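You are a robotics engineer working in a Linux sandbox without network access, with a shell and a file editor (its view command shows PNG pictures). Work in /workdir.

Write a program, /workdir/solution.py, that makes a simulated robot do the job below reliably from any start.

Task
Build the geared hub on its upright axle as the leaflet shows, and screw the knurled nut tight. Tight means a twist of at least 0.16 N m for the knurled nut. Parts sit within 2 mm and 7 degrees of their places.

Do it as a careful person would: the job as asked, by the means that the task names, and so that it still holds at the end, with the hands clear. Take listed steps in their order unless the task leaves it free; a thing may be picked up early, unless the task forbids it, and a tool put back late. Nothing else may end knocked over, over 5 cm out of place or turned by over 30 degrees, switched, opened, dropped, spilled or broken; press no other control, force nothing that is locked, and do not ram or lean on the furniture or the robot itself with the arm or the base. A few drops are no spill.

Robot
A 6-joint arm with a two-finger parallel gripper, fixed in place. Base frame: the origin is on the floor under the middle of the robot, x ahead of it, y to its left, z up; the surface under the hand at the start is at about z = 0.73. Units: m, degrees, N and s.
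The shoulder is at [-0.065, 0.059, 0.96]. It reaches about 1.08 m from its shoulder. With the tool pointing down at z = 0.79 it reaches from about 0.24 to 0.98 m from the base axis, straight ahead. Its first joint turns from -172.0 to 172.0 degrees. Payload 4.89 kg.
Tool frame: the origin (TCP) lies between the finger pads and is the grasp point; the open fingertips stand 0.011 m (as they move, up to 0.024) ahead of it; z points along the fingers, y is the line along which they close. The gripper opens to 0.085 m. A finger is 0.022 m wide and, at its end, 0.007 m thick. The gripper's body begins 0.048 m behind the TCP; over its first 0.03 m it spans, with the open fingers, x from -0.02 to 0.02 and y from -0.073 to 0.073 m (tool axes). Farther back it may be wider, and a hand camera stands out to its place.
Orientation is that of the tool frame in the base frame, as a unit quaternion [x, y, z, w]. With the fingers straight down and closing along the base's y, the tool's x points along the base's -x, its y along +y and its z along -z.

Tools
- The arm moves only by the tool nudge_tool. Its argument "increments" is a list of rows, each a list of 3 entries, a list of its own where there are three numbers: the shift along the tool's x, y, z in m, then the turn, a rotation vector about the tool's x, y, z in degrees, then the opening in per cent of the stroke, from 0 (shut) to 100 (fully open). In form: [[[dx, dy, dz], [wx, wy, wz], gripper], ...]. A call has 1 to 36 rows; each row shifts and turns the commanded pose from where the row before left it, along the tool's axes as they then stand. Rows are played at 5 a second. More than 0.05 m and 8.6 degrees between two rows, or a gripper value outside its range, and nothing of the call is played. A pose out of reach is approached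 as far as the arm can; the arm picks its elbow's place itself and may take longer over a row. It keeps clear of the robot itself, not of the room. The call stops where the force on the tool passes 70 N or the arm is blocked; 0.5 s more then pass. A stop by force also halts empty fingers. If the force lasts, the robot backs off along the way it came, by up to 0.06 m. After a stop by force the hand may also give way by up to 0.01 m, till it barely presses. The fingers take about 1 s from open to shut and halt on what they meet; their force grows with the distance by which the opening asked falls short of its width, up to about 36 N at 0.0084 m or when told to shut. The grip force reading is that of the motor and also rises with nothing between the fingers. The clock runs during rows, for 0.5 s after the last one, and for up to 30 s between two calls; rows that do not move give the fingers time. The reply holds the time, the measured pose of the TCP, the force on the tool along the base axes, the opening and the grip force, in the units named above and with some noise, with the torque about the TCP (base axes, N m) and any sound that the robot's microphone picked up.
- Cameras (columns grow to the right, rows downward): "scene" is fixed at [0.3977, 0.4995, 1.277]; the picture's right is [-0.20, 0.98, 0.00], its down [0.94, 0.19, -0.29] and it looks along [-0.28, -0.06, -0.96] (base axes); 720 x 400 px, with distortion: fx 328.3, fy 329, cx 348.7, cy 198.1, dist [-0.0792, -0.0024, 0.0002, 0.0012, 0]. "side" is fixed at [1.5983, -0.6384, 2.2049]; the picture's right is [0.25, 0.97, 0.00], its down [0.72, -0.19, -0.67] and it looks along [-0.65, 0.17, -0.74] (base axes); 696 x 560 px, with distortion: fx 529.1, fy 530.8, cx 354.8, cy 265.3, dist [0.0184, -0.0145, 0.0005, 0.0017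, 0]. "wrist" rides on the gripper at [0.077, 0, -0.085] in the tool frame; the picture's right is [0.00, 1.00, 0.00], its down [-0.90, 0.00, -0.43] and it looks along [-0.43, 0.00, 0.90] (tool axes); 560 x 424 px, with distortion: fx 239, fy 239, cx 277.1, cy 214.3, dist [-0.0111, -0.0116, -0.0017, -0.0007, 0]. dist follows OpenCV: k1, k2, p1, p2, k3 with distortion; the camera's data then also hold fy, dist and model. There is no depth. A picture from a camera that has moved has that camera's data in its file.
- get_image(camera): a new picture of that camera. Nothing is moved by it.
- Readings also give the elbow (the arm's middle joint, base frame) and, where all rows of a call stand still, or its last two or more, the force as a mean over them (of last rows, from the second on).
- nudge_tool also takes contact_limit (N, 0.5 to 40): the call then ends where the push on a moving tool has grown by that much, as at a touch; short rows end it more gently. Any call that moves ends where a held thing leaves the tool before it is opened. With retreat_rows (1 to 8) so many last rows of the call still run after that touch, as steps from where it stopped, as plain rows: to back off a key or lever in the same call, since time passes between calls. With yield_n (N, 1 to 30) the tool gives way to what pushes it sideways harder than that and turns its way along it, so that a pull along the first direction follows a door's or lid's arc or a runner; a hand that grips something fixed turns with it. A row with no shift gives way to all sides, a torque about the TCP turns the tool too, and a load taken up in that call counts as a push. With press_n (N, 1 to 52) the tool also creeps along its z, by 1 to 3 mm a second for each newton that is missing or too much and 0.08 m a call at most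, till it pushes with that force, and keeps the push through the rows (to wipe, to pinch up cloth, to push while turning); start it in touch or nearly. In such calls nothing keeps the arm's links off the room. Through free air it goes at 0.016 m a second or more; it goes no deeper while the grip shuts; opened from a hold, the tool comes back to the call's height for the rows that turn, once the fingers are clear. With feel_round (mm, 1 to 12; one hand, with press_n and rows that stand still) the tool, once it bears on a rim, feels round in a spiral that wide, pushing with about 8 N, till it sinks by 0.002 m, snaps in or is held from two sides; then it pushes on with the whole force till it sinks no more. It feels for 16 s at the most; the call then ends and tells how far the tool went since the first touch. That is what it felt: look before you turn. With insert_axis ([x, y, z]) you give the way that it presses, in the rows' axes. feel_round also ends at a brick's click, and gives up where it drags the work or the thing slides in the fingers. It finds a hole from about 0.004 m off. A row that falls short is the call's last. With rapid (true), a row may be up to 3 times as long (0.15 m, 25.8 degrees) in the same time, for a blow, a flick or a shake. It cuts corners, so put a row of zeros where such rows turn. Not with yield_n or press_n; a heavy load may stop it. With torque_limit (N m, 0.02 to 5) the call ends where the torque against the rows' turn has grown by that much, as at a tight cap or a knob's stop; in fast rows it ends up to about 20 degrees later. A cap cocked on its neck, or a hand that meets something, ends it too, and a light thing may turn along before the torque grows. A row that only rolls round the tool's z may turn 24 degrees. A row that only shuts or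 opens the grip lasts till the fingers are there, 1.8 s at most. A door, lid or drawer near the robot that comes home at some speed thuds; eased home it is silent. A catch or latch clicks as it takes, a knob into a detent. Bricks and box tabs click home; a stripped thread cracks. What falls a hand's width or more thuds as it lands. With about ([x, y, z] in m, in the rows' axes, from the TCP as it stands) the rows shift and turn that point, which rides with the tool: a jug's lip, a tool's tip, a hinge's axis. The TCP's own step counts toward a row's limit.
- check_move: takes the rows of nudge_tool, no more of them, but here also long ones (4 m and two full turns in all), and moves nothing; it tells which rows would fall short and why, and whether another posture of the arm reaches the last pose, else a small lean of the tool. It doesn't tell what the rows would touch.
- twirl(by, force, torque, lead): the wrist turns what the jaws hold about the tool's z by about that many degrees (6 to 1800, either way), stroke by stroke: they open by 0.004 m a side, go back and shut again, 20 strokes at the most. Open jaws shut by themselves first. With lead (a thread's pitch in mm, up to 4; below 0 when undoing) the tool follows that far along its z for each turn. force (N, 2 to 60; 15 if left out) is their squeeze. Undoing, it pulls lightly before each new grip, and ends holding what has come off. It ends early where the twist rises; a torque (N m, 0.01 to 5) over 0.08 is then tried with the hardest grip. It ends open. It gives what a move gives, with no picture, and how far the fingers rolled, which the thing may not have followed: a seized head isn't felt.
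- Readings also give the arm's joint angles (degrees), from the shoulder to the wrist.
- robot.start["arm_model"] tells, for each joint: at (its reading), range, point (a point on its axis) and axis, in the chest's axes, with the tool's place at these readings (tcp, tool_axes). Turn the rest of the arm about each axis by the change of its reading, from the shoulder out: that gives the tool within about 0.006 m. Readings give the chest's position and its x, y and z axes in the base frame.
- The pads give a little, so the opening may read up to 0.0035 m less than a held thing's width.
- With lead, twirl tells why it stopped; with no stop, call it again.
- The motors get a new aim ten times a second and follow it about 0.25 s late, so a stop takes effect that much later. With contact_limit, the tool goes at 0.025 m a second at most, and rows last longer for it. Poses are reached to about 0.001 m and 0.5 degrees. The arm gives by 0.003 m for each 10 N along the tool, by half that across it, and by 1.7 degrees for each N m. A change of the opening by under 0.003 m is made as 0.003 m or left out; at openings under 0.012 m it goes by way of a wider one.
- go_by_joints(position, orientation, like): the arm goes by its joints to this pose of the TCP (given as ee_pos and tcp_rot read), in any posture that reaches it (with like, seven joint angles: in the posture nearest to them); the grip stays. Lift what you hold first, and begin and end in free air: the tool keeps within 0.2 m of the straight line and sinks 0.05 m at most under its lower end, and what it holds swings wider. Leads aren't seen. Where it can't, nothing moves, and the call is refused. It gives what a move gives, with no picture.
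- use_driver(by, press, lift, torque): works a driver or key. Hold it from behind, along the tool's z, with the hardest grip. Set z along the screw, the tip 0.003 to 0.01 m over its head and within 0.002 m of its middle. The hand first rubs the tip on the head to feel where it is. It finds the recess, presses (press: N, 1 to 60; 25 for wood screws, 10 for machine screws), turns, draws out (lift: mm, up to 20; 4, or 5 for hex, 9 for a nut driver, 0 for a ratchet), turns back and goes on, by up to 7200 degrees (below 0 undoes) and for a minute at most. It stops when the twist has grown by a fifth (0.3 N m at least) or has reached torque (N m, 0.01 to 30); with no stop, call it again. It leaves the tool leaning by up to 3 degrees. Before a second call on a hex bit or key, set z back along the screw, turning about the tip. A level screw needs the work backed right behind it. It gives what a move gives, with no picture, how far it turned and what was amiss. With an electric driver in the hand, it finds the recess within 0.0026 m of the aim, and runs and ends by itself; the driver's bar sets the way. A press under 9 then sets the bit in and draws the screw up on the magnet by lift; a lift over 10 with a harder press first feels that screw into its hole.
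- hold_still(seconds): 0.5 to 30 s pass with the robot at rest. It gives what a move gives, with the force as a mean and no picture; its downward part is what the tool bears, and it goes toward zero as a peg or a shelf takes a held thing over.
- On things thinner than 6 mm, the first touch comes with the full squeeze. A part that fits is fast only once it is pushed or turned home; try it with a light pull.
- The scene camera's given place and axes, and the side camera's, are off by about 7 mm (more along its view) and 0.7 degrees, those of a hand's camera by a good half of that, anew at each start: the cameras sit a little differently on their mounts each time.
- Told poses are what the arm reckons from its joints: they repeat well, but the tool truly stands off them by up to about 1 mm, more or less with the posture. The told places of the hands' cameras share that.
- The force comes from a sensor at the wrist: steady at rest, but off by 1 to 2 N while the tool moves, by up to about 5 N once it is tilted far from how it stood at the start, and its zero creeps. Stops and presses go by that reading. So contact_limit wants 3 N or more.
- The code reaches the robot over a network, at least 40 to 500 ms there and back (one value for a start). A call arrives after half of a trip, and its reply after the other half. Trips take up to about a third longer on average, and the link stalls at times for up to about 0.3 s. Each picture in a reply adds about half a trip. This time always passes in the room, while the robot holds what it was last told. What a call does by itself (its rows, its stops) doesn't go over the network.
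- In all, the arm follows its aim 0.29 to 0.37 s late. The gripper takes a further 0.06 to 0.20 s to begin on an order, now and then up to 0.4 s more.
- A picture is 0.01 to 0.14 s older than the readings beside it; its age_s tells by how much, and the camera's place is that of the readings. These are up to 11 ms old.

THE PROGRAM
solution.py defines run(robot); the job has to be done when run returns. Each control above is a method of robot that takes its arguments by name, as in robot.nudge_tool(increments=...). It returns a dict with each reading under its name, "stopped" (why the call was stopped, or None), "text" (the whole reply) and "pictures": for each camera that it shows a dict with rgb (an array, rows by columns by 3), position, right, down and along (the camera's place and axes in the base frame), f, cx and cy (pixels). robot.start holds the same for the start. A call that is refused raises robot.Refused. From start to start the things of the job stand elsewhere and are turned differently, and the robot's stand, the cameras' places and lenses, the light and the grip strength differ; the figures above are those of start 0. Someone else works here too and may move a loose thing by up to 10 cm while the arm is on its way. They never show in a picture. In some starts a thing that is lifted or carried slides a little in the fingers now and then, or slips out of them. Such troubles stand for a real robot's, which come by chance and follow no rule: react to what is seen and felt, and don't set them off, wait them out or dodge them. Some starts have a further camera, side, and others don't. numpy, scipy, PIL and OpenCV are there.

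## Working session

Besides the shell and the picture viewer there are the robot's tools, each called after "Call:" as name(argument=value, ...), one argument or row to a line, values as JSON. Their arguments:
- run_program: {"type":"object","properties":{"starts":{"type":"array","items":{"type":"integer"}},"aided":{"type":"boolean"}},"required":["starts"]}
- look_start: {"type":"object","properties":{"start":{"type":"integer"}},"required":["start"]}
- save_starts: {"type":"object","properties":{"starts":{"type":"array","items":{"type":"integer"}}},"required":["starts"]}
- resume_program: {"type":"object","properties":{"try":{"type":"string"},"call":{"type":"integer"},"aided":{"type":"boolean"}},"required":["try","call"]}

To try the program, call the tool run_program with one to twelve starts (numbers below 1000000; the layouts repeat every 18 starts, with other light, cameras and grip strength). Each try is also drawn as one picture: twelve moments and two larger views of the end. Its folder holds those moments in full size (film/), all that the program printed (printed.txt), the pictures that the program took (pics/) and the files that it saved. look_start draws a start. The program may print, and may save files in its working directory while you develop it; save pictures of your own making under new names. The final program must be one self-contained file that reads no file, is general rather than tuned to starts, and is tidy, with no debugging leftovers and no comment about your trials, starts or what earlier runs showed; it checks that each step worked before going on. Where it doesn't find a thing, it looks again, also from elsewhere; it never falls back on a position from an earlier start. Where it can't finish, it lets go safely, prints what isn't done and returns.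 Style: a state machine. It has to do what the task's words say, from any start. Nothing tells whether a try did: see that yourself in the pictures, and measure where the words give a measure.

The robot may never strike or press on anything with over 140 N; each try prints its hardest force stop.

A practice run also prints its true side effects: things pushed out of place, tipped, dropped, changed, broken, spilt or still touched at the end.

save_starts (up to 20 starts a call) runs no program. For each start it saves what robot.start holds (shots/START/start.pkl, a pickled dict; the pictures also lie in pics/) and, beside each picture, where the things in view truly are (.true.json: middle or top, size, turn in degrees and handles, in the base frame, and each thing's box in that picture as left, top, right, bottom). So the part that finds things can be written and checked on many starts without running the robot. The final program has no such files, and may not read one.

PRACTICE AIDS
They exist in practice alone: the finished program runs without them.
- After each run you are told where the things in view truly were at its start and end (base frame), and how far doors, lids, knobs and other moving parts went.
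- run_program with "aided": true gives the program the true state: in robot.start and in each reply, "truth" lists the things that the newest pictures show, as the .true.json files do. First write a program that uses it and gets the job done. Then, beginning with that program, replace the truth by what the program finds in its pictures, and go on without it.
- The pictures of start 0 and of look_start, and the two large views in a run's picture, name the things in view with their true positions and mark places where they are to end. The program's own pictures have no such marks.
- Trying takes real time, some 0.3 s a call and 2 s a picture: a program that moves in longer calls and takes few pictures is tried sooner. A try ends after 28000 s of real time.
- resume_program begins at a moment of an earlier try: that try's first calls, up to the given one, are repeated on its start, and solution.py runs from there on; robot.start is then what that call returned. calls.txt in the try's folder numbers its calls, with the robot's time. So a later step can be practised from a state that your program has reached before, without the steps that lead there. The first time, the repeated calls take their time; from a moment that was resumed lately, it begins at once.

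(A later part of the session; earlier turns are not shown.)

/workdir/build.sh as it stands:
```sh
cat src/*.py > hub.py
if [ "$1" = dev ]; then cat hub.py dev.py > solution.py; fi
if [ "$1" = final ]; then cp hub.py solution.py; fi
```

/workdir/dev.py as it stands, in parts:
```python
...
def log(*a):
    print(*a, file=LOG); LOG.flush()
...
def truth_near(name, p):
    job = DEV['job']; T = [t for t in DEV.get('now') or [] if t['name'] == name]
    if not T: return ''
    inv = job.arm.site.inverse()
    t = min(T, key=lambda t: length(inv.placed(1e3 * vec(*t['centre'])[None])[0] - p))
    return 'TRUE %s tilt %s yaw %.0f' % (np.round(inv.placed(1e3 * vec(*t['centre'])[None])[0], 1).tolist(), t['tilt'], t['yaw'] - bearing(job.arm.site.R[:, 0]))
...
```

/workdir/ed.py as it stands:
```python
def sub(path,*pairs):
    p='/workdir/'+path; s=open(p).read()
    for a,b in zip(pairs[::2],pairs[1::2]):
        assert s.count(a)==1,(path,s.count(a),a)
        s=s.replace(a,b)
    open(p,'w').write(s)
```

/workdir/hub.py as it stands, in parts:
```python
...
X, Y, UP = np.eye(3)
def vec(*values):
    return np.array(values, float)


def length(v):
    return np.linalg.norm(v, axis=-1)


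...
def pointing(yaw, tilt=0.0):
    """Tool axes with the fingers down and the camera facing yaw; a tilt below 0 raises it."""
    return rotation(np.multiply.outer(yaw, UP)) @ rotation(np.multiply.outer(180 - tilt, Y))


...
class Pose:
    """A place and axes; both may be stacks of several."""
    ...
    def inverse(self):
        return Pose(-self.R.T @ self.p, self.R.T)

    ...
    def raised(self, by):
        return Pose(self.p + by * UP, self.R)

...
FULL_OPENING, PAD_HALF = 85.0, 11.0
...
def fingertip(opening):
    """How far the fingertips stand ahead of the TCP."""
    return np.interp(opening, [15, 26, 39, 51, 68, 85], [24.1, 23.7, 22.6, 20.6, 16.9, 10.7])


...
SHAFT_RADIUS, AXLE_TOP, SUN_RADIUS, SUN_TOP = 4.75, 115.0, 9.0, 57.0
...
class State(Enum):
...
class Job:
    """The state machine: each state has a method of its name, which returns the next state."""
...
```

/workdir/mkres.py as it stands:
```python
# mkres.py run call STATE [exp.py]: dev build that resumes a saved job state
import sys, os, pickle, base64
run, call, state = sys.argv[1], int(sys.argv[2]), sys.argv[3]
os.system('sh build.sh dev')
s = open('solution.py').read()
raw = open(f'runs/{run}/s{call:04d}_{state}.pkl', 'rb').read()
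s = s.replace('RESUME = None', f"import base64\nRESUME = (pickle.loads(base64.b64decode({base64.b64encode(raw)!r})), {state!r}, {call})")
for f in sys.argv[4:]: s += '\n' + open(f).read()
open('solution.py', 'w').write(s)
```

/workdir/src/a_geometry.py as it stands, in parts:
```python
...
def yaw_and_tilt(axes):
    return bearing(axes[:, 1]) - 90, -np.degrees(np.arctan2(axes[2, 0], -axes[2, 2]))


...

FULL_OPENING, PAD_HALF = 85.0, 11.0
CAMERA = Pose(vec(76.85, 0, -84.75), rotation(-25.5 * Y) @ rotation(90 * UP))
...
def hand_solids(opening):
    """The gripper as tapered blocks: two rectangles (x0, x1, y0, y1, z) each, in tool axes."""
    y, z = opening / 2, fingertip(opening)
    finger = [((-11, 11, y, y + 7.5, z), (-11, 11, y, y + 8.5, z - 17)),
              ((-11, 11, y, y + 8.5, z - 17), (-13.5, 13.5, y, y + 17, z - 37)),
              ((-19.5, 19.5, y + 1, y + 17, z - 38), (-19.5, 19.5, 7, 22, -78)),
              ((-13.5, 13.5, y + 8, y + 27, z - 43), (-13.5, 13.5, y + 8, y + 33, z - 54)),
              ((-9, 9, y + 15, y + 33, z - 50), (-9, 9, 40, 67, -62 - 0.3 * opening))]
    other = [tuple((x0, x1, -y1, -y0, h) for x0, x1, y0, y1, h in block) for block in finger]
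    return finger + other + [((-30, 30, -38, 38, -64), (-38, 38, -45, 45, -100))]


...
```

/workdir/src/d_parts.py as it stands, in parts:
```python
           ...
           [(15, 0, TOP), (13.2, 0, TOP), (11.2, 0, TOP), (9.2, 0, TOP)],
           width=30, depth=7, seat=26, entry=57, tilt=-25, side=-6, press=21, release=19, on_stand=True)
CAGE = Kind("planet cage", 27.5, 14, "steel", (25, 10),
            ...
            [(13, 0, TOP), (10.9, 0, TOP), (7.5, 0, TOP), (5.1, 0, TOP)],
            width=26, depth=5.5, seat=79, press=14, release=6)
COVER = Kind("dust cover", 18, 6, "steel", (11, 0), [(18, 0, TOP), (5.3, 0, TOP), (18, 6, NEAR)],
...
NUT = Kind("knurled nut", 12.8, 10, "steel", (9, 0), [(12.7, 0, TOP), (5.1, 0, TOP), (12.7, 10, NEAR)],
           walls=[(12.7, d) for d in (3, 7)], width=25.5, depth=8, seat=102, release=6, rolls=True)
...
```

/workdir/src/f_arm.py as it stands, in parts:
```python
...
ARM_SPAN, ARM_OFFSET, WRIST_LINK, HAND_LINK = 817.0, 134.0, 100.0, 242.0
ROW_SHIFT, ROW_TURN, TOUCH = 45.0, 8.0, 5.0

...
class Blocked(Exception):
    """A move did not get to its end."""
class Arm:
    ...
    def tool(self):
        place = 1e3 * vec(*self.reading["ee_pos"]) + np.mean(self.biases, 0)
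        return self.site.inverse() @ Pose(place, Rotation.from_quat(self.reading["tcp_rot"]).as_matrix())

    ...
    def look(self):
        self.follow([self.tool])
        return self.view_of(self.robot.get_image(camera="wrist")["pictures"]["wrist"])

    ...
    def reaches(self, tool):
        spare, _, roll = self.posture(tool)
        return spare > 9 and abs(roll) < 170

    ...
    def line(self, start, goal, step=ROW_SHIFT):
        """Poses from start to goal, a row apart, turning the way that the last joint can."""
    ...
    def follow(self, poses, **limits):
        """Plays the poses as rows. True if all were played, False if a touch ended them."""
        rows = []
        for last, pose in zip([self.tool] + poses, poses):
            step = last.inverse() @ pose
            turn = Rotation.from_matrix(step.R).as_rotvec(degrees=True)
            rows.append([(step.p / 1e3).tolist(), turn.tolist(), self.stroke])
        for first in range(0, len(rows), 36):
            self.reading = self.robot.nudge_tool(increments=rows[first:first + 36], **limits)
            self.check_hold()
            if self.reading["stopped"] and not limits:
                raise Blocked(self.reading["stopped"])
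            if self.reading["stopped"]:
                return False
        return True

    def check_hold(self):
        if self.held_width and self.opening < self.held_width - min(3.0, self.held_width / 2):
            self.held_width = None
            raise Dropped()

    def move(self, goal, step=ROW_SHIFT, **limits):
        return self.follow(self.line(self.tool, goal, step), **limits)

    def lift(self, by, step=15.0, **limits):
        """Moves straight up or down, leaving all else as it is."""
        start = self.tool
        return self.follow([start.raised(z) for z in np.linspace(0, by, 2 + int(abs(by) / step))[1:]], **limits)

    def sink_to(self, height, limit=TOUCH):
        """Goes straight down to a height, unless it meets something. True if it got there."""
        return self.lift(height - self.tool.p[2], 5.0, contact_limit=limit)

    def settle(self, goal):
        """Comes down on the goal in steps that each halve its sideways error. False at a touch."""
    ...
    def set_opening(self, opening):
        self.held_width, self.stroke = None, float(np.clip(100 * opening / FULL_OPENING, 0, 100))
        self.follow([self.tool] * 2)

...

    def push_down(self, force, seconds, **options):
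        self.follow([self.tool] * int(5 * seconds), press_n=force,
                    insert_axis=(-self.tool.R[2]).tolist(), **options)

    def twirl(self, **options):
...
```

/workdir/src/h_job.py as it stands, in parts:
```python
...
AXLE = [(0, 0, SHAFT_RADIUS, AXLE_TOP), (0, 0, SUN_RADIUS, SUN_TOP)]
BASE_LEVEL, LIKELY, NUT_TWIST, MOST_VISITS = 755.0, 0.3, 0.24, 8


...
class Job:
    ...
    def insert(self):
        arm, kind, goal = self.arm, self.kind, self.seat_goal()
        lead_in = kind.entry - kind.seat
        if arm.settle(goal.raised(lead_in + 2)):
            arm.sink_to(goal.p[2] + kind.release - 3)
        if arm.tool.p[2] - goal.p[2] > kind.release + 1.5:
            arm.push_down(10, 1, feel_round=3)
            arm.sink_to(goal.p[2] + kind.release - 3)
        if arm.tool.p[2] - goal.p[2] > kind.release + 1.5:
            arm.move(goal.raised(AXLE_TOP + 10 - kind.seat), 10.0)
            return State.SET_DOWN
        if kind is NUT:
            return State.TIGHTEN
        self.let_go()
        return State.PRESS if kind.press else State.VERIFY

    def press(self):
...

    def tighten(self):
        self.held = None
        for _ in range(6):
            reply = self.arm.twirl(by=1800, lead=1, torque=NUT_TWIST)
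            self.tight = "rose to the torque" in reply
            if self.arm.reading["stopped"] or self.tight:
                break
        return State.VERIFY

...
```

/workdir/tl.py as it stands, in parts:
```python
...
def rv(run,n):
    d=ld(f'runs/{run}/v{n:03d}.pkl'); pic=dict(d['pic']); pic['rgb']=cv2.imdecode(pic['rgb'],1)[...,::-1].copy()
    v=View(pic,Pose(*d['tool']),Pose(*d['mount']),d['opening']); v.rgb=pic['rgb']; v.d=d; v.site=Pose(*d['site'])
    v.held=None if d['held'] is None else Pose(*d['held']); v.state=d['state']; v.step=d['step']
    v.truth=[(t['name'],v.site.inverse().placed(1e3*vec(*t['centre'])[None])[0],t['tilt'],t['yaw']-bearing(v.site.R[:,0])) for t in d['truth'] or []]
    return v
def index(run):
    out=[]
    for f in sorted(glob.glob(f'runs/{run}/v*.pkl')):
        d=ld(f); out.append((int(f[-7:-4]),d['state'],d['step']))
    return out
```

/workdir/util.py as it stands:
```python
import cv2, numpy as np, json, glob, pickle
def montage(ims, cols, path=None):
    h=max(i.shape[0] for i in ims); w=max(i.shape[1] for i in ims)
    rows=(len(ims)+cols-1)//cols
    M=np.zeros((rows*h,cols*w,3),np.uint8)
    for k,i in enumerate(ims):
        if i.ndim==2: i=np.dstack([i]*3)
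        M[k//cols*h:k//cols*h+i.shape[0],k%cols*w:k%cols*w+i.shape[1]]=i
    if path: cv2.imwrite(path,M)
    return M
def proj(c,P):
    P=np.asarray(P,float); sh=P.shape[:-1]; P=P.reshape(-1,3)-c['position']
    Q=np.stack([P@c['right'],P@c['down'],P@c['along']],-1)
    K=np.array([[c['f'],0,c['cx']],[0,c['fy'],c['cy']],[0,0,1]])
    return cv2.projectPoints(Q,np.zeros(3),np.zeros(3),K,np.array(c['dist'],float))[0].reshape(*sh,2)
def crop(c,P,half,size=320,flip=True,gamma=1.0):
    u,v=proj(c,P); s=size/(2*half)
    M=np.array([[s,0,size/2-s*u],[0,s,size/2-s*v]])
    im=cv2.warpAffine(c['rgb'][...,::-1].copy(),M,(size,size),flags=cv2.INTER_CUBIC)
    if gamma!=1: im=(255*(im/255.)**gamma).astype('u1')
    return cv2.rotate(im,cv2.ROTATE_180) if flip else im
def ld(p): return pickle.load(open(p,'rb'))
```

```bash
cd /workdir; head -40 runs/023_start0/log.txt | cut -c1-230
```

```text
PRESS step 0 red bearing call 83
      #84 t138 r4 [0.25, 0.21, 92.02] [90.0, 0.5] w42.0 F [0.7, 0.2, -0.3] Mz 0.01 
      #85 t140 r2 [0.25, 0.21, 92.02] [90.0, 0.5] w20.8 F [0.7, -0.2, -0.4] Mz 0.01 
      #86 t141 r1 [0.25, 0.21, 92.02] [90.0, 0.5] w20.8 F [0.6, 0.1, -0.2] Mz 0.01 
      view 1
    TRUE [-1.2, 0.1, 47.9] tilt 0 yaw -1
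      #88 t142 r2 conta=5.0 [0.45, 0.11, 87.03] [90.0, -0.2] w20.8 F [0.4, -0.1, 0.3] Mz 0.01 
      #89 t143 r2 conta=5.0 [0.35, 0.21, 84.13] [90.0, -0.2] w20.8 F [0.2, -0.4, -0.6] Mz 0.02 
      #90 t145 r2 conta=5.0 [-0.45, -0.09, 80.23] [90.0, -0.2] w20.8 F [0.3, 0.1, -0.4] Mz 0.02 
      #91 t146 r2 conta=5.0 [-0.45, 0.01, 78.03] [90.0, -0.2] w20.8 F [-0.2, 0.4, 0.1] Mz 0.02 
      #92 t147 r5 conta=5.0 [-0.35, 0.21, 75.13] [90.0, -0.2] w20.8 F [0.1, 0.2, 0.3] Mz 0.04 stopped in row 3: TOUCH
      #93 t149 r3 [-0.35, 0.11, 75.13] [90.0, -0.2] w20.8 F [-1.0, -1.8, 7.1] Mz 0.04 
      #94 t150 r3 [-0.25, 0.11, 75.03] [90.0, -0.2] w21.2 F [-1.0, -3.3, 13.5] Mz 0.01 
      #95 t151 r3 [-0.05, 0.11, 74.93] [90.0, -0.2] w21.6 F [-1.8, -5.1, 20.4] Mz 0.03 
      #96 t153 r3 [0.15, 0.31, 74.63] [89.8, -0.2] w22.0 F [-2.3, -6.5, 26.7] Mz 0.02 
      #97 t155 r3 [-0.05, 0.51, 72.23] [90.0, -0.0] w18.8 F [-2.3, -6.6, 27.0] Mz 0.02 
      #98 t157 r3 [0.05, 0.11, 69.03] [90.0, -0.0] w18.8 F [-3.3, -5.3, 27.4] Mz 0.01 
      #99 t158 r3 [-0.15, 0.31, 66.33] [90.0, -0.1] w18.8 F [-3.8, -4.1, 27.4] Mz 0.02 
      #100 t159 r3 [-0.15, 0.41, 66.23] [90.0, -0.1] w18.8 F [-4.4, -5.8, 33.7] Mz 0.02 
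      #101 t161 r3 [-0.05, 0.41, 66.23] [90.0, -0.2] w18.8 F [-5.0, -7.4, 41.2] Mz 0.02 
      #102 t162 r3 [0.05, -0.59, 87.33] [90.0, -0.4] w21.2 F [0.1, -0.3, -0.2] Mz -0.01 stopped in row 3: the held thing left the tool; the commanded pose is now the measured one
  cpu 0.1
BACK_OFF step 0 red bearing call 102
      #103 t164 r3 [0.05, -0.49, 117.03] [90.0, -0.4] w21.2 F [0.3, -0.4, -1.0] Mz 0.0 
  cpu 0.0
LOCATE step 0 red bearing call 103
  cpu 0.0
SURVEY step 0 red bearing call 103
      #104 t165 r2 [0.05, -0.59, 144.63] [90.0, -0.4] w21.2 F [1.1, 0.5, -0.9] Mz 0.01 
      #105 t167 r2 [0.15, -0.59, 145.33] [90.0, -0.4] w84.8 F [0.8, 0.3, -1.2] Mz 0.01 
      #106 t171 r13 [53.64, -165.1, 158.43] [-0.0, -25.0] w85.2 F [0.3, 0.3, 0.8] Mz 0.04 
      #107 t172 r1 [53.44, -165.0, 158.43] [-0.0, -25.0] w85.2 F [0.1, 0.6, 0.4] Mz 0.06 
      view 2
      #109 t174 r6 [-106.06, -164.79, 158.62] [-0.0, -25.0] w84.8 F [0.5, 0.4, -0.3] Mz 0.04 
      #110 t175 r1 [-105.86, -164.79, 158.62] [-0.0, -25.0] w84.8 F [0.4, 0.7, -0.2] Mz 0.05 
      view 3
      #112 t177 r6 [-261.75, -165.67, 159.32] [0.0, -24.8] w84.8 F [0.4, 0.1, 0.2] Mz 0.04 
      #113 t178 r1 [-261.45, -165.67, 159.32] [0.0, -25.1] w84.8 F [0.7, 0.1, 0.4] Mz 0.03 
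      view 4
      #115 t181 r8 [-261.14, 40.24, 159.12] [0.0, -25.1] w85.2 F [-0.1, -0.5, 0.4] Mz 0.0 
```

```bash
cd /workdir && python - <<'E'
from ed import sub
sub('src/f_arm.py', '''        rows = []
        for last, pose in zip([self.tool] + poses, poses):
            step = last.inverse() @ pose
            turn = Rotation.from_matrix(step.R).as_rotvec(degrees=True)
            rows.append([(step.p / 1e3).tolist(), turn.tolist(), self.stroke])
        for first in range(0, len(rows), 36):
            self.reading = self.robot.nudge_tool(increments=rows[first:first + 36], **limits)
            self.check_hold()
            if self.reading["stopped"] and not limits:
                raise Blocked(self.reading["stopped"])
            if self.reading["stopped"]:
                return False
        return True
''', '''        while poses:
            rows = []
            for last, pose in zip([self.tool] + poses, poses[:MOST_ROWS]):
                step = last.inverse() @ pose
                turn = Rotation.from_matrix(step.R).as_rotvec(degrees=True)
                rows.append([(step.p / 1e3).tolist(), turn.tolist(), self.stroke])
            self.reading = self.robot.nudge_tool(increments=rows, **limits)
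            self.check_hold()
            stop = self.reading["stopped"]
            if not stop:
                poses = poses[MOST_ROWS:]
            elif "left the tool" in stop:
                nearest = np.argmin([length(pose.p - self.tool.p) for pose in poses[:MOST_ROWS]])
                poses = [self.tool] * 3 + self.line(self.tool, poses[nearest]) + poses[nearest + 1:]
            elif limits:
                return False
            else:
                raise Blocked(stop)
        return True
''', 'ROW_SHIFT, ROW_TURN, TOUCH = 45.0, 8.0, 5.0', 'MOST_ROWS, ROW_SHIFT, ROW_TURN, TOUCH = 36, 45.0, 8.0, 5.0')
E
cat > xA.py <<'E'
def steps_down(arm, n, d, top):
    for k in range(n):
        arm.follow([Pose(arm.tool.p, arm.tool.R).raised(-d)] * 3)
        if (arm.site.R.T @ arm.reading['force'])[2] > top: break
def tr(job, name):
    job.arm.look(); log('   ', truth_near(name, vec(0, 0, 50)))
def press(self):
    arm, kind = self.arm, self.kind
    W, T = 24, -25
    heel = vec(PAD_HALF * np.sign(T), 0, fingertip(W))
    goal = Pose((kind.seat + kind.height) * UP - pointing(90, T) @ heel, pointing(90, T))
    arm.move(goal.raised(kind.release + 16), 15.0)
    arm.set_opening(W)
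    arm.settle(goal.raised(kind.release + 2))
    arm.sink_to(goal.p[2] - 2)
    steps_down(arm, 16, 3, 52)
    arm.lift(40)
    tr(self, kind.name)
    return State.DONE
Job.press = press
E
python mkres.py 021_start0 83 PRESS xA.py
```

```text
(no output)
```

Call:
resume_program(
  try="021_start0",
  call=83,
  aided=true,
)

```text
start 0: the program ran to its end; ended at 176 s after 30 calls; force stops 0; side effects: gear low bearing is still touched; picture: runs/024_start0/film.png
truly, at the start (base frame, m): red bearing middle [0.075, 0.495, 0.753], turned 0.0 degrees; planet cage middle [-0.029, 0.43, 0.747], turned -112.0 degrees; planet gear middle [0.181, 0.487, 0.747], turned -161.0 degrees; planet gear middle [0.234, 0.454, 0.747], turned -157.0 degrees; planet gear middle [0.481, 0.426, 0.738], turned -26.0 degrees; planet gear middle [0.515, 0.722, 0.747], turned -18.0 degrees; cage plate middle [0.075, 0.585, 0.753], turned 0.0 degrees; gear ring middle [-0.063, 0.744, 0.754], turned 24.0 degrees; cross clutch middle [0.075, 0.68, 0.753], turned 0.0 degrees; hub shell middle [-0.139, 0.551, 0.769], turned -153.0 degrees; blue bearing middle [0.526, 0.465, 0.746], turned -57.0 degrees; dust cover middle [0.405, 0.64, 0.753], turned 0.0 degrees; axle sleeve middle [0.518, 0.506, 0.746], turned -89.0 degrees; knurled nut middle [0.398, 0.576, 0.747], turned 168.0 degrees; hub axle middle [0.205, 0.61, 0.799], turned 0.0 degrees; hub gear parts board middle [0.205, 0.59, 0.741], turned 0.0 degrees
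truly, at the end (base frame, m): red bearing middle [0.202, 0.605, 0.788], turned 1.0 degrees; planet cage middle [-0.029, 0.43, 0.747], turned -112.0 degrees; planet pin middle [0.33, 0.485, 0.754], turned 0.0 degrees; planet gear middle [0.181, 0.487, 0.747], turned -161.0 degrees; planet pin middle [0.38, 0.485, 0.754], turned 0.0 degrees; planet gear middle [0.234, 0.454, 0.747], turned -157.0 degrees; planet pin middle [0.43, 0.485, 0.754], turned 0.0 degrees; planet gear middle [0.481, 0.426, 0.738], turned -27.0 degrees; planet gear middle [0.515, 0.722, 0.747], turned -18.0 degrees; cage plate middle [0.075, 0.585, 0.753], turned 0.0 degrees; gear ring middle [-0.063, 0.744, 0.754], turned 24.0 degrees; cross clutch middle [0.075, 0.68, 0.753], turned 0.0 degrees; hub shell middle [-0.139, 0.551, 0.769], turned -153.0 degrees; blue bearing middle [0.526, 0.465, 0.746], turned -57.0 degrees; dust cover middle [0.405, 0.64, 0.753], turned 0.0 degrees; axle sleeve middle [0.518, 0.506, 0.746], turned -89.0 degrees
```

```bash
cd /workdir && tail -n +7 $(ls -d runs/* | tail -1)/log.txt | cut -c1-200
```

```text
      #89 t144 r2 conta=5.0 [0.65, 0.31, 79.72] [89.8, -24.9] w24.0 F [-1.0, -0.9, 0.7] Mz 0.1 
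      #90 t146 r5 conta=5.0 [0.55, 0.21, 77.32] [89.8, -24.9] w24.0 F [-0.4, 0.0, 1.4] Mz 0.06 stopped in row 3: TOUCH
      #91 t147 r3 [0.65, 0.31, 77.12] [89.9, -24.9] w24.0 F [-0.8, -2.3, 8.0] Mz 0.1 
      #92 t148 r3 [1.15, 0.51, 76.62] [89.9, -24.9] w24.4 F [-0.5, -3.7, 14.6] Mz 0.07 
      #93 t150 r3 [1.15, 0.71, 76.32] [89.9, -25.1] w24.8 F [0.3, -4.9, 20.5] Mz 0.1 
      #94 t151 r3 [0.95, 0.71, 75.72] [90.0, -25.0] w24.8 F [-0.4, -5.7, 25.7] Mz 0.08 
      #95 t153 r3 [-0.75, 1.41, 69.42] [-269.6, -24.9] w33.2 F [-3.0, -3.5, 22.1] Mz 0.1 
      #96 t155 r3 [2.65, 2.71, 71.72] [-270.0, -24.7] w22.8 F [2.6, -5.2, 31.8] Mz 0.06 
      #97 t156 r3 [2.55, 2.61, 71.62] [-269.9, -24.6] w22.8 F [4.1, -3.6, 36.1] Mz 0.07 
      #98 t158 r3 [2.75, 2.61, 71.32] [-269.9, -24.7] w22.8 F [1.8, -6.0, 43.7] Mz 0.07 
      #99 t159 r3 [2.25, 2.71, 71.12] [-269.7, -24.8] w24.0 F [3.2, -9.9, 51.7] Mz 0.11 
      #100 t161 r3 [-4.05, 1.41, 60.52] [-269.9, -24.5] w44.0 F [-13.0, -8.0, 34.9] Mz 0.04 
      #101 t163 r3 [-5.75, 1.11, 54.12] [-269.8, -24.4] w49.6 F [-17.4, -7.3, 26.5] Mz 0.11 
      #102 t164 r3 [-6.65, 0.51, 48.32] [-269.9, -24.4] w53.2 F [-19.4, -5.9, 18.6] Mz 0.04 
      #103 t165 r3 [-4.85, 1.31, 43.62] [-269.9, -24.4] w55.2 F [-15.7, -3.0, 14.7] Mz 0.08 
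      #104 t167 r3 [-4.75, 0.71, 39.52] [-269.9, -24.5] w56.4 F [-15.6, -3.9, 11.3] Mz 0.07 
      #105 t168 r3 [-4.75, 0.51, 37.32] [-270.0, -24.5] w57.2 F [-14.7, -5.2, 14.5] Mz 0.0 
      #106 t170 r3 [-4.65, 0.51, 37.02] [89.9, -24.5] w57.2 F [-15.4, -7.4, 21.3] Mz -0.03 
      #107 t172 r3 [6.45, 2.61, 72.22] [-269.8, -24.5] w21.2 F [1.2, -0.5, 1.5] Mz 0.04 stopped in row 3: the held thing left the tool; the commanded pose is now the measured one
      #108 t173 r4 [-6.15, 0.41, 76.82] [89.6, -24.7] w24.4 F [0.3, -0.7, 1.6] Mz 0.01 stopped in row 4: the held thing left the tool; the commanded pose is now the measured one
      #109 t175 r4 [-4.75, 0.51, 76.82] [-269.7, -24.7] w24.4 F [0.4, -0.9, 0.7] Mz -0.02 
      #110 t176 r1 [-4.75, 0.51, 76.82] [-269.9, -24.7] w24.4 F [0.3, -0.4, 0.4] Mz -0.01 
      view 1
    TRUE [-4.2, -4.9, 45.9] tilt 15 yaw 1
  cpu 0.2
```

View /workdir/runs/024_start0/film.png

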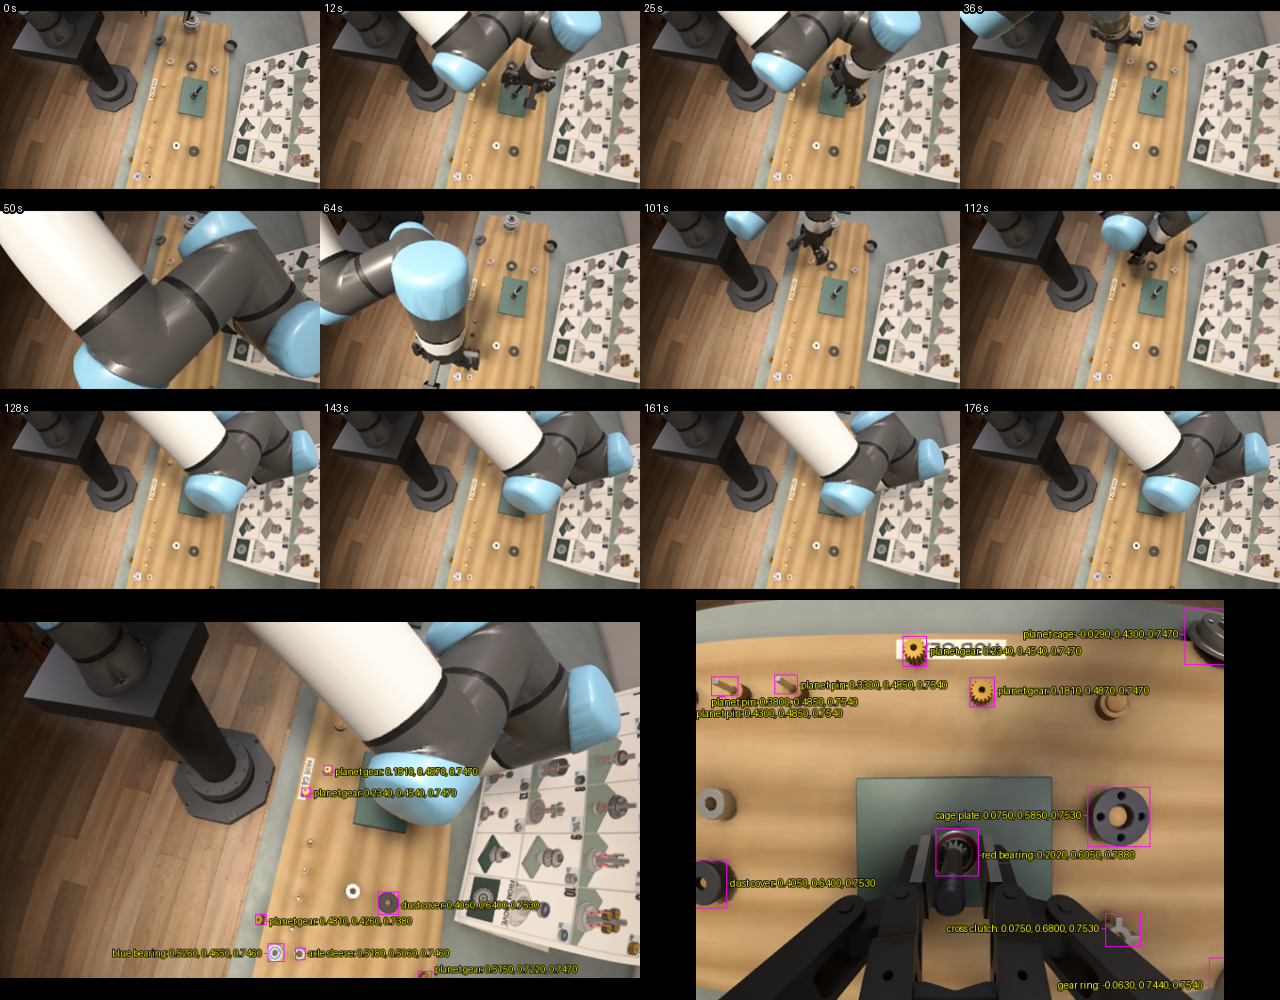

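```bash
cd /workdir && ls runs/024_start0 runs/024_start0/film; python -c "
from tl import *
v=rv('024_start0',1)
for t in v.truth: print(t)
" | grep -E "axle|red"
```

```text
runs/024_start0:
calls.txt
film
film.png
log.txt
pics
printed.txt
s0083_PRESS.pkl
solution.py
v001.pkl

runs/024_start0/film:
00_0s.png
01_12s.png
02_25s.png
03_36s.png
04_50s.png
05_64s.png
06_101s.png
07_112s.png
08_128s.png
09_143s.png
10_161s.png
11_176s.png
('red bearing', array([-4.17, -4.9 , 45.91]), 15, np.float64(0.996566477625051))
('axle sleeve', array([ 311.82, -103.92,    3.91]), 0, np.float64(-89.00343352237495))
```

```bash
cd /workdir && cat > xA.py <<'E'
def steps_down(arm, n, d, top, low=0):
    for k in range(n):
        arm.follow([Pose(arm.tool.p, arm.tool.R).raised(-d)] * 3)
        if (arm.site.R.T @ arm.reading['force'])[2] > top or arm.tool.p[2] < low: break
def tr(job, name):
    job.arm.look(); log('   ', truth_near(name, vec(0, 0, 50)))
def press(self):
    arm, kind = self.arm, self.kind
    W = 20.5
    for T, low in ((0, 69), (-30, 50)):
        heel = vec(PAD_HALF * np.sign(T), 0, fingertip(W))
        goal = Pose((kind.seat + kind.height) * UP - pointing(90, T) @ heel, pointing(90, T))
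        arm.move(goal.raised(kind.release + 16), 15.0)
        arm.set_opening(W)
        arm.settle(goal.raised(kind.release + 2))
        arm.sink_to(goal.p[2] - 2)
        steps_down(arm, 16, 3, 42, low)
        arm.lift(40)
        tr(self, kind.name)
    return State.DONE
Job.press = press
E
python mkres.py 021_start0 83 PRESS xA.py
```

```text
(no output)
```

Call:
resume_program(
  try="021_start0",
  call=83,
  aided=true,
)

```text
start 0: the program ran to its end; ended at 186 s after 39 calls; force stops 0; side effects: none; picture: runs/025_start0/film.png
truly, at the start (base frame, m): red bearing middle [0.075, 0.495, 0.753], turned 0.0 degrees; planet cage middle [-0.029, 0.43, 0.747], turned -112.0 degrees; planet gear middle [0.181, 0.487, 0.747], turned -161.0 degrees; planet gear middle [0.234, 0.454, 0.747], turned -157.0 degrees; planet gear middle [0.481, 0.426, 0.738], turned -26.0 degrees; planet gear middle [0.515, 0.722, 0.747], turned -18.0 degrees; cage plate middle [0.075, 0.585, 0.753], turned 0.0 degrees; gear ring middle [-0.063, 0.744, 0.754], turned 24.0 degrees; cross clutch middle [0.075, 0.68, 0.753], turned 0.0 degrees; hub shell middle [-0.139, 0.551, 0.769], turned -153.0 degrees; blue bearing middle [0.526, 0.465, 0.746], turned -57.0 degrees; dust cover middle [0.405, 0.64, 0.753], turned 0.0 degrees; axle sleeve middle [0.518, 0.506, 0.746], turned -89.0 degrees; knurled nut middle [0.398, 0.576, 0.747], turned 168.0 degrees; hub axle middle [0.205, 0.61, 0.799], turned 0.0 degrees; hub gear parts board middle [0.205, 0.59, 0.741], turned 0.0 degrees
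truly, at the end (base frame, m): red bearing middle [0.205, 0.611, 0.771], turned -1.0 degrees; planet cage middle [-0.029, 0.431, 0.747], turned -112.0 degrees; planet pin middle [0.33, 0.485, 0.754], turned 0.0 degrees; planet gear middle [0.181, 0.487, 0.747], turned -161.0 degrees; planet pin middle [0.38, 0.485, 0.754], turned 0.0 degrees; planet gear middle [0.234, 0.454, 0.747], turned -157.0 degrees; planet pin middle [0.43, 0.485, 0.754], turned 0.0 degrees; planet gear middle [0.481, 0.426, 0.738], turned -27.0 degrees; planet gear middle [0.515, 0.722, 0.747], turned -18.0 degrees; cage plate middle [0.075, 0.585, 0.753], turned 0.0 degrees; gear ring middle [-0.063, 0.744, 0.754], turned 24.0 degrees; cross clutch middle [0.075, 0.68, 0.753], turned 0.0 degrees; hub shell middle [-0.139, 0.551, 0.769], turned -153.0 degrees; blue bearing middle [0.526, 0.465, 0.746], turned -57.0 degrees; dust cover middle [0.405, 0.64, 0.753], turned 0.0 degrees; axle sleeve middle [0.518, 0.506, 0.746], turned -89.0 degrees
```

```bash
cd /workdir && tail -n +7 $(ls -d runs/* | tail -1)/log.txt | cut -c1-150
```

```text
      #89 t145 r2 conta=5.0 [-0.05, -0.19, 78.02] [90.0, 0.2] w20.8 F [0.3, -0.4, -0.1] Mz 0.03 
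      #90 t146 r5 conta=5.0 [0.15, -0.09, 75.22] [90.0, 0.2] w20.8 F [0.5, 0.1, 0.2] Mz 0.03 stopped in row 3: TOUCH
      #91 t147 r3 [0.15, -0.19, 75.12] [90.0, 0.2] w20.8 F [0.1, -1.4, 6.4] Mz 0.02 
      #92 t149 r3 [0.25, -0.19, 75.02] [90.0, 0.3] w20.8 F [-0.5, -3.0, 13.2] Mz 0.03 
      #93 t150 r3 [0.35, -0.09, 74.92] [90.0, 0.2] w21.2 F [-1.4, -5.0, 20.3] Mz 0.01 
      #94 t152 r3 [0.65, 0.21, 73.62] [90.0, 0.1] w18.4 F [-1.7, -5.0, 23.5] Mz 0.03 
      #95 t154 r3 [0.65, 0.11, 73.12] [90.0, 0.2] w18.0 F [-0.2, -5.3, 28.2] Mz 0.03 
      #96 t155 r3 [0.65, 0.41, 69.12] [90.0, 0.2] w18.0 F [0.2, -5.4, 29.1] Mz 0.03 
      #97 t157 r3 [0.75, 0.41, 68.82] [90.0, 0.2] w18.4 F [0.1, -7.3, 35.0] Mz 0.02 
      #98 t159 r3 [0.15, -0.29, 93.82] [90.0, -0.1] w20.4 F [-0.0, -0.2, -0.7] Mz 0.0 
      #99 t160 r1 [0.15, -0.29, 93.72] [90.0, -0.1] w20.4 F [0.2, -0.1, -0.4] Mz 0.0 
      view 1
    TRUE [-1.2, 0.1, 41.9] tilt 1 yaw -1
      #101 t162 r4 [0.55, 2.51, 95.03] [-269.7, -29.7] w20.4 F [0.2, -0.4, 0.9] Mz -0.01 
      #102 t163 r2 [0.75, 2.41, 94.73] [-269.7, -29.7] w20.4 F [0.3, -0.5, 1.1] Mz -0.01 
      #103 t164 r2 conta=5.0 [-0.85, 3.11, 88.83] [89.9, -30.1] w20.4 F [0.2, -0.4, 1.2] Mz 0.02 
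      #104 t165 r2 conta=5.0 [0.45, 2.61, 85.93] [89.8, -30.1] w20.4 F [0.3, -1.1, 0.4] Mz 0.01 
      #105 t167 r2 conta=5.0 [-0.05, 2.91, 83.33] [89.8, -30.1] w20.4 F [0.5, -1.0, 0.5] Mz 0.01 
      #106 t168 r2 conta=5.0 [0.25, 1.61, 80.33] [89.8, -30.1] w20.4 F [0.5, -0.5, 0.5] Mz -0.01 
      #107 t169 r5 conta=5.0 [0.15, 1.91, 71.33] [89.8, -30.1] w20.4 F [0.6, -0.4, 1.9] Mz 0.01 stopped in row 4: TOUCH
      #108 t171 r3 [0.15, 1.91, 71.23] [89.9, -30.2] w20.4 F [-0.0, -2.5, 8.0] Mz -0.01 
      #109 t172 r3 [0.25, 2.01, 71.13] [89.9, -30.2] w20.4 F [-0.4, -4.3, 15.6] Mz -0.01 
      #110 t174 r3 [0.25, 2.01, 71.13] [89.8, -30.3] w20.4 F [-1.3, -6.0, 23.5] Mz 0.03 
      #111 t175 r3 [0.45, 1.91, 70.23] [-270.0, -30.3] w20.8 F [-0.9, -6.7, 29.5] Mz -0.01 
      #112 t176 r3 [0.35, 1.81, 67.33] [89.9, -30.4] w20.8 F [-0.1, -6.6, 29.3] Mz 0.05 
      #113 t178 r3 [0.55, 2.01, 64.13] [-270.0, -30.3] w20.8 F [-1.3, -7.2, 29.6] Mz 0.03 
      #114 t179 r3 [0.25, 1.91, 60.93] [89.9, -30.4] w20.8 F [0.2, -6.3, 29.3] Mz 0.0 
      #115 t181 r3 [0.55, 2.21, 58.23] [90.0, -30.4] w20.8 F [-0.6, -7.3, 30.8] Mz -0.03 
      #116 t182 r3 [0.45, 2.21, 58.13] [-269.9, -30.4] w20.8 F [0.7, -8.5, 36.9] Mz 0.01 
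      #117 t184 r3 [0.55, 2.31, 58.03] [90.0, -30.5] w20.8 F [0.9, -10.1, 44.7] Mz 0.0 
      #118 t185 r3 [-0.05, 2.11, 80.93] [89.9, -30.1] w20.4 F [0.1, -1.2, 0.3] Mz 0.0 
      #119 t186 r1 [0.05, 2.01, 80.83] [89.9, -30.1] w20.4 F [-0.0, -0.5, 0.3] Mz 0.01 
      view 2
    TRUE [-1.2, 1.1, 28.9] tilt 0 yaw -1
  cpu 0.3
```

```bash
cd /workdir && sed -i 's/for T, low in ((0, 69), (-30, 50)):/for T, low in ((-38, 50),):/; s/steps_down(arm, 16, 3, 42, low)/steps_down(arm, 24, 2, 40, low)/' xA.py && python mkres.py 021_start0 83 PRESS xA.py
```

```text
(no output)
```

Call:
resume_program(
  try="021_start0",
  call=83,
  aided=true,
)

```text
start 0: the program ran to its end; ended at 165 s after 23 calls; force stops 0; side effects: none; picture: runs/026_start0/film.png
truly, at the start (base frame, m): red bearing middle [0.075, 0.495, 0.753], turned 0.0 degrees; planet cage middle [-0.029, 0.43, 0.747], turned -112.0 degrees; planet gear middle [0.181, 0.487, 0.747], turned -161.0 degrees; planet gear middle [0.234, 0.454, 0.747], turned -157.0 degrees; planet gear middle [0.481, 0.426, 0.738], turned -26.0 degrees; planet gear middle [0.515, 0.722, 0.747], turned -18.0 degrees; cage plate middle [0.075, 0.585, 0.753], turned 0.0 degrees; gear ring middle [-0.063, 0.744, 0.754], turned 24.0 degrees; cross clutch middle [0.075, 0.68, 0.753], turned 0.0 degrees; hub shell middle [-0.139, 0.551, 0.769], turned -153.0 degrees; blue bearing middle [0.526, 0.465, 0.746], turned -57.0 degrees; dust cover middle [0.405, 0.64, 0.753], turned 0.0 degrees; axle sleeve middle [0.518, 0.506, 0.746], turned -89.0 degrees; knurled nut middle [0.398, 0.576, 0.747], turned 168.0 degrees; hub axle middle [0.205, 0.61, 0.799], turned 0.0 degrees; hub gear parts board middle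 [0.205, 0.59, 0.741], turned 0.0 degrees
truly, at the end (base frame, m): red bearing middle [0.205, 0.61, 0.787], turned 0.0 degrees; planet cage middle [-0.029, 0.43, 0.747], turned -112.0 degrees; planet pin middle [0.33, 0.485, 0.754], turned 0.0 degrees; planet gear middle [0.181, 0.487, 0.747], turned -161.0 degrees; planet pin middle [0.38, 0.485, 0.754], turned 0.0 degrees; planet gear middle [0.234, 0.454, 0.747], turned -157.0 degrees; planet pin middle [0.43, 0.485, 0.754], turned 0.0 degrees; planet gear middle [0.481, 0.426, 0.738], turned -26.0 degrees; planet pin middle [0.48, 0.485, 0.754], turned 0.0 degrees; planet gear middle [0.515, 0.722, 0.747], turned -18.0 degrees; cage plate middle [0.075, 0.585, 0.753], turned 0.0 degrees; gear ring middle [-0.063, 0.744, 0.754], turned 24.0 degrees; cross clutch middle [0.075, 0.68, 0.753], turned 0.0 degrees; hub shell middle [-0.139, 0.551, 0.769], turned -153.0 degrees; blue bearing middle [0.526, 0.465, 0.746], turned -57.0 degrees; dust cover middle [0.405, 0.64, 0.753], turned 0.0 degrees
```

```bash
cd /workdir && tail -n +7 $(ls -d runs/* | tail -1)/log.txt | cut -c1-150
```

```text
      #89 t144 r2 conta=5.0 [0.25, 6.01, 79.12] [90.0, -37.9] w20.8 F [-0.7, -0.7, 1.1] Mz 0.09 
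      #90 t145 r5 conta=5.0 [0.15, 6.11, 76.82] [89.9, -37.9] w20.8 F [0.1, -0.2, 2.4] Mz 0.03 stopped in row 3: TOUCH
      #91 t147 r3 [0.15, 6.11, 76.72] [89.9, -37.9] w20.8 F [-0.0, -1.4, 6.6] Mz 0.03 
      #92 t148 r3 [0.15, 6.21, 76.72] [-270.0, -38.0] w20.8 F [-0.4, -2.7, 11.8] Mz 0.03 
      #93 t150 r3 [0.15, 6.21, 76.62] [89.9, -38.2] w20.8 F [-1.1, -3.4, 16.9] Mz 0.05 
      #94 t151 r3 [0.15, 6.31, 76.62] [89.9, -38.2] w20.8 F [-1.2, -4.4, 21.8] Mz 0.06 
      #95 t152 r3 [0.25, 6.41, 76.42] [90.0, -38.2] w21.2 F [-1.4, -5.2, 26.8] Mz 0.04 
      #96 t155 r3 [1.45, 7.31, 74.52] [-270.0, -38.3] w18.4 F [0.9, -1.3, 25.0] Mz 0.01 
      #97 t156 r3 [1.35, 7.51, 74.02] [-269.9, -38.3] w18.4 F [2.7, -1.3, 26.7] Mz 0.02 
      #98 t157 r3 [1.35, 7.51, 74.02] [-270.0, -38.4] w18.4 F [2.5, -2.6, 33.6] Mz 0.01 
      #99 t159 r3 [1.15, 7.61, 73.72] [-270.0, -38.4] w18.4 F [1.8, -1.3, 38.2] Mz 0.02 
      #100 t160 r3 [1.15, 7.61, 73.42] [-270.0, -38.6] w18.4 F [2.3, -4.3, 43.3] Mz 0.01 
      #101 t162 r3 [0.35, 4.91, 96.42] [89.9, -37.8] w20.4 F [-0.2, -0.7, 1.3] Mz 0.01 stopped in row 3: the held thing left the tool; the commanded p
      #102 t163 r5 [1.45, 7.61, 113.42] [-270.0, -38.7] w20.4 F [0.4, -1.2, 0.6] Mz -0.06 
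      #103 t164 r1 [1.45, 7.61, 113.52] [-270.0, -38.7] w20.4 F [0.7, -1.1, 0.4] Mz -0.08 
      view 1
    TRUE [-1.2, 0.1, 44.9] tilt 11 yaw -0
  cpu 0.1
```

```bash
cd /workdir && python - <<'E'
from ed import sub
sub('src/f_arm.py', '''    def push_down(self, force, seconds, **options):
        self.follow([self.tool] * int(5 * seconds), press_n=force,
                    insert_axis=(-self.tool.R[2]).tolist(), **options)
''', '''    def bear_down(self, height, force):
        """Pushes down in short steps, to a height or up to a force, and takes the load off again."""
        rest, opening, aim = self.reading["force"][2], self.opening, self.tool.p[2]
        while (self.tool.p[2] > height and self.reading["force"][2] - rest < force
               and self.opening < opening + 4 and self.tool.p[2] - aim < force):
            self.follow([self.tool.raised(-PUSH_STEP)] * 3)
            aim -= PUSH_STEP
        reached = self.tool.p[2]
        self.lift(reached - aim)
        return reached

    def feel_for_hole(self, force, radius):
        self.follow([self.tool] * 5, press_n=force, feel_round=radius, insert_axis=(-self.tool.R[2]).tolist())
''', 'MOST_ROWS, ROW_SHIFT, ROW_TURN, TOUCH = 36, 45.0, 8.0, 5.0', 'MOST_ROWS, ROW_SHIFT, ROW_TURN, PUSH_STEP, TOUCH = 36, 45.0, 8.0, 2.5, 5.0')
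sub('src/a_geometry.py', 'FULL_OPENING, PAD_HALF = 85.0, 11.0', 'FULL_OPENING, PAD_HALF, PALM = 85.0, 11.0, 48.8',
 '((-30, 30, -38, 38, -64), (-38, 38, -45, 45, -100))]', '((-20, 20, -22, 22, -PALM), (-20, 20, -22, 22, -64)),\n                             ((-30, 30, -38, 38, -64), (-38, 38, -45, 45, -100))]')
sub('src/d_parts.py', 'press=21, release=19', 'press=20.5, release=19', 'press=14, release=6', 'press=12.5, release=33')
s=open('src/h_job.py').read()
a=s.index('    def press(self):'); b=s.index('    def tighten(self):')
s=s[:a]+'''    def press(self):
        """Flat fingertips start a bearing straight; where the axle is too long for that, a tilted hand goes on."""
        arm, kind = self.arm, self.kind
        facing = yaw_and_tilt(arm.tool.R)[0]
        for tilt in (0, PRESS_TILT) if kind.tilt else (0,):
            heel = vec(PAD_HALF * np.sign(tilt), 0, fingertip(kind.press))
            goals = [Pose((kind.seat + kind.height) * UP - axes @ heel, axes)
                     for axes in pointing(facing + vec(0, 45, -45, 90, -90), np.full(5, tilt))]
            goal = next((goal for goal in goals if arm.reaches(goal.raised(60))), goals[0])
            lowest = max(goal.p[2] - 2, 0 if tilt else AXLE_TOP - PALM + 3)
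            arm.move(goal.raised(kind.release + 14), 15.0)
            arm.set_opening(kind.press)
            arm.settle(goal.raised(kind.release + 3))
            arm.sink_to(lowest)
            arm.bear_down(lowest, PRESS_FORCE)
            arm.lift(12)
        return State.VERIFY

'''+s[b:]
s=s.replace("            arm.push_down(10, 1, feel_round=3)\n","            arm.feel_for_hole(10, 3)\n")
s=s.replace("        if kind is NUT:\n            return State.TIGHTEN\n","        if kind is NUT:\n            return State.TIGHTEN\n        if kind.press:\n            arm.bear_down(goal.p[2] + 8, 12)\n")
s=s.replace("BASE_LEVEL, LIKELY, NUT_TWIST, MOST_VISITS = 755.0, 0.3, 0.24, 8","BASE_LEVEL, LIKELY, NUT_TWIST, MOST_VISITS = 755.0, 0.3, 0.24, 8\nPRESS_TILT, PRESS_FORCE = -30.0, 46.0")
open('src/h_job.py','w').write(s)
E
python mkres.py 021_start7 555 INSERT; python -c "import solution" ; rm -f log.txt
```

```text
(no output)
```

Call:
resume_program(
  try="021_start7",
  call=555,
  aided=true,
)

```text
start 7: the program ran to its end; ended at 1268 s after 154 calls; force stops 0; side effects: none; picture: runs/027_start7/film.png
truly, at the start (base frame, m): red bearing middle [0.125, 0.545, 0.753], turned 0.0 degrees; planet cage middle [0.032, 0.581, 0.749], turned 136.0 degrees; planet gear middle [0.342, 0.503, 0.747], turned -17.0 degrees; planet gear middle [0.371, 0.774, 0.747], turned 17.0 degrees; planet gear middle [0.396, 0.731, 0.747], turned 127.0 degrees; planet gear middle [0.583, 0.554, 0.747], turned -68.0 degrees; cage plate middle [0.125, 0.635, 0.753], turned 0.0 degrees; gear ring middle [0.27, 0.511, 0.754], turned -151.0 degrees; cross clutch middle [0.125, 0.73, 0.753], turned 0.0 degrees; hub shell middle [-0.084, 0.645, 0.769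], turned 146.0 degrees; blue bearing middle [0.432, 0.622, 0.746], turned -87.0 degrees; dust cover middle [0.455, 0.69, 0.753], turned 0.0 degrees; axle sleeve middle [0.61, 0.712, 0.746], turned -69.0 degrees; knurled nut middle [0.459, 0.495, 0.747], turned -6.0 degrees; hub axle middle [0.255, 0.66, 0.799], turned 0.0 degrees; hub gear parts board middle [0.255, 0.64, 0.741], turned 0.0 degrees
truly, at the end (base frame, m): red bearing middle [0.256, 0.661, 0.771], turned -1.0 degrees; planet cage middle [0.255, 0.661, 0.782], turned 176.0 degrees; cage plate middle [0.256, 0.66, 0.802], turned -1.0 degrees; gear ring middle [0.256, 0.66, 0.791], turned -151.0 degrees; hub shell middle [0.256, 0.661, 0.799], turned 127.0 degrees; blue bearing middle [0.256, 0.661, 0.826], turned -90.0 degrees; dust cover middle [0.255, 0.66, 0.832], turned -6.0 degrees; axle sleeve middle [0.255, 0.661, 0.84], turned -111.0 degrees; knurled nut middle [0.256, 0.661, 0.849], turned 9.0 degrees; hub axle middle [0.256, 0.661, 0.799], turned 0.0 degrees; hub gear parts board middle [0.255, 0.64, 0.741], turned 0.0 degrees; hub gear leaflet middle [0.166, 0.941, 0.863], turned -2.0 degrees
The blue bearing is in place.
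The dust cover is in place.
The axle sleeve is in place.
The knurled nut is in place.
The hub is built and its nut is tight.
```

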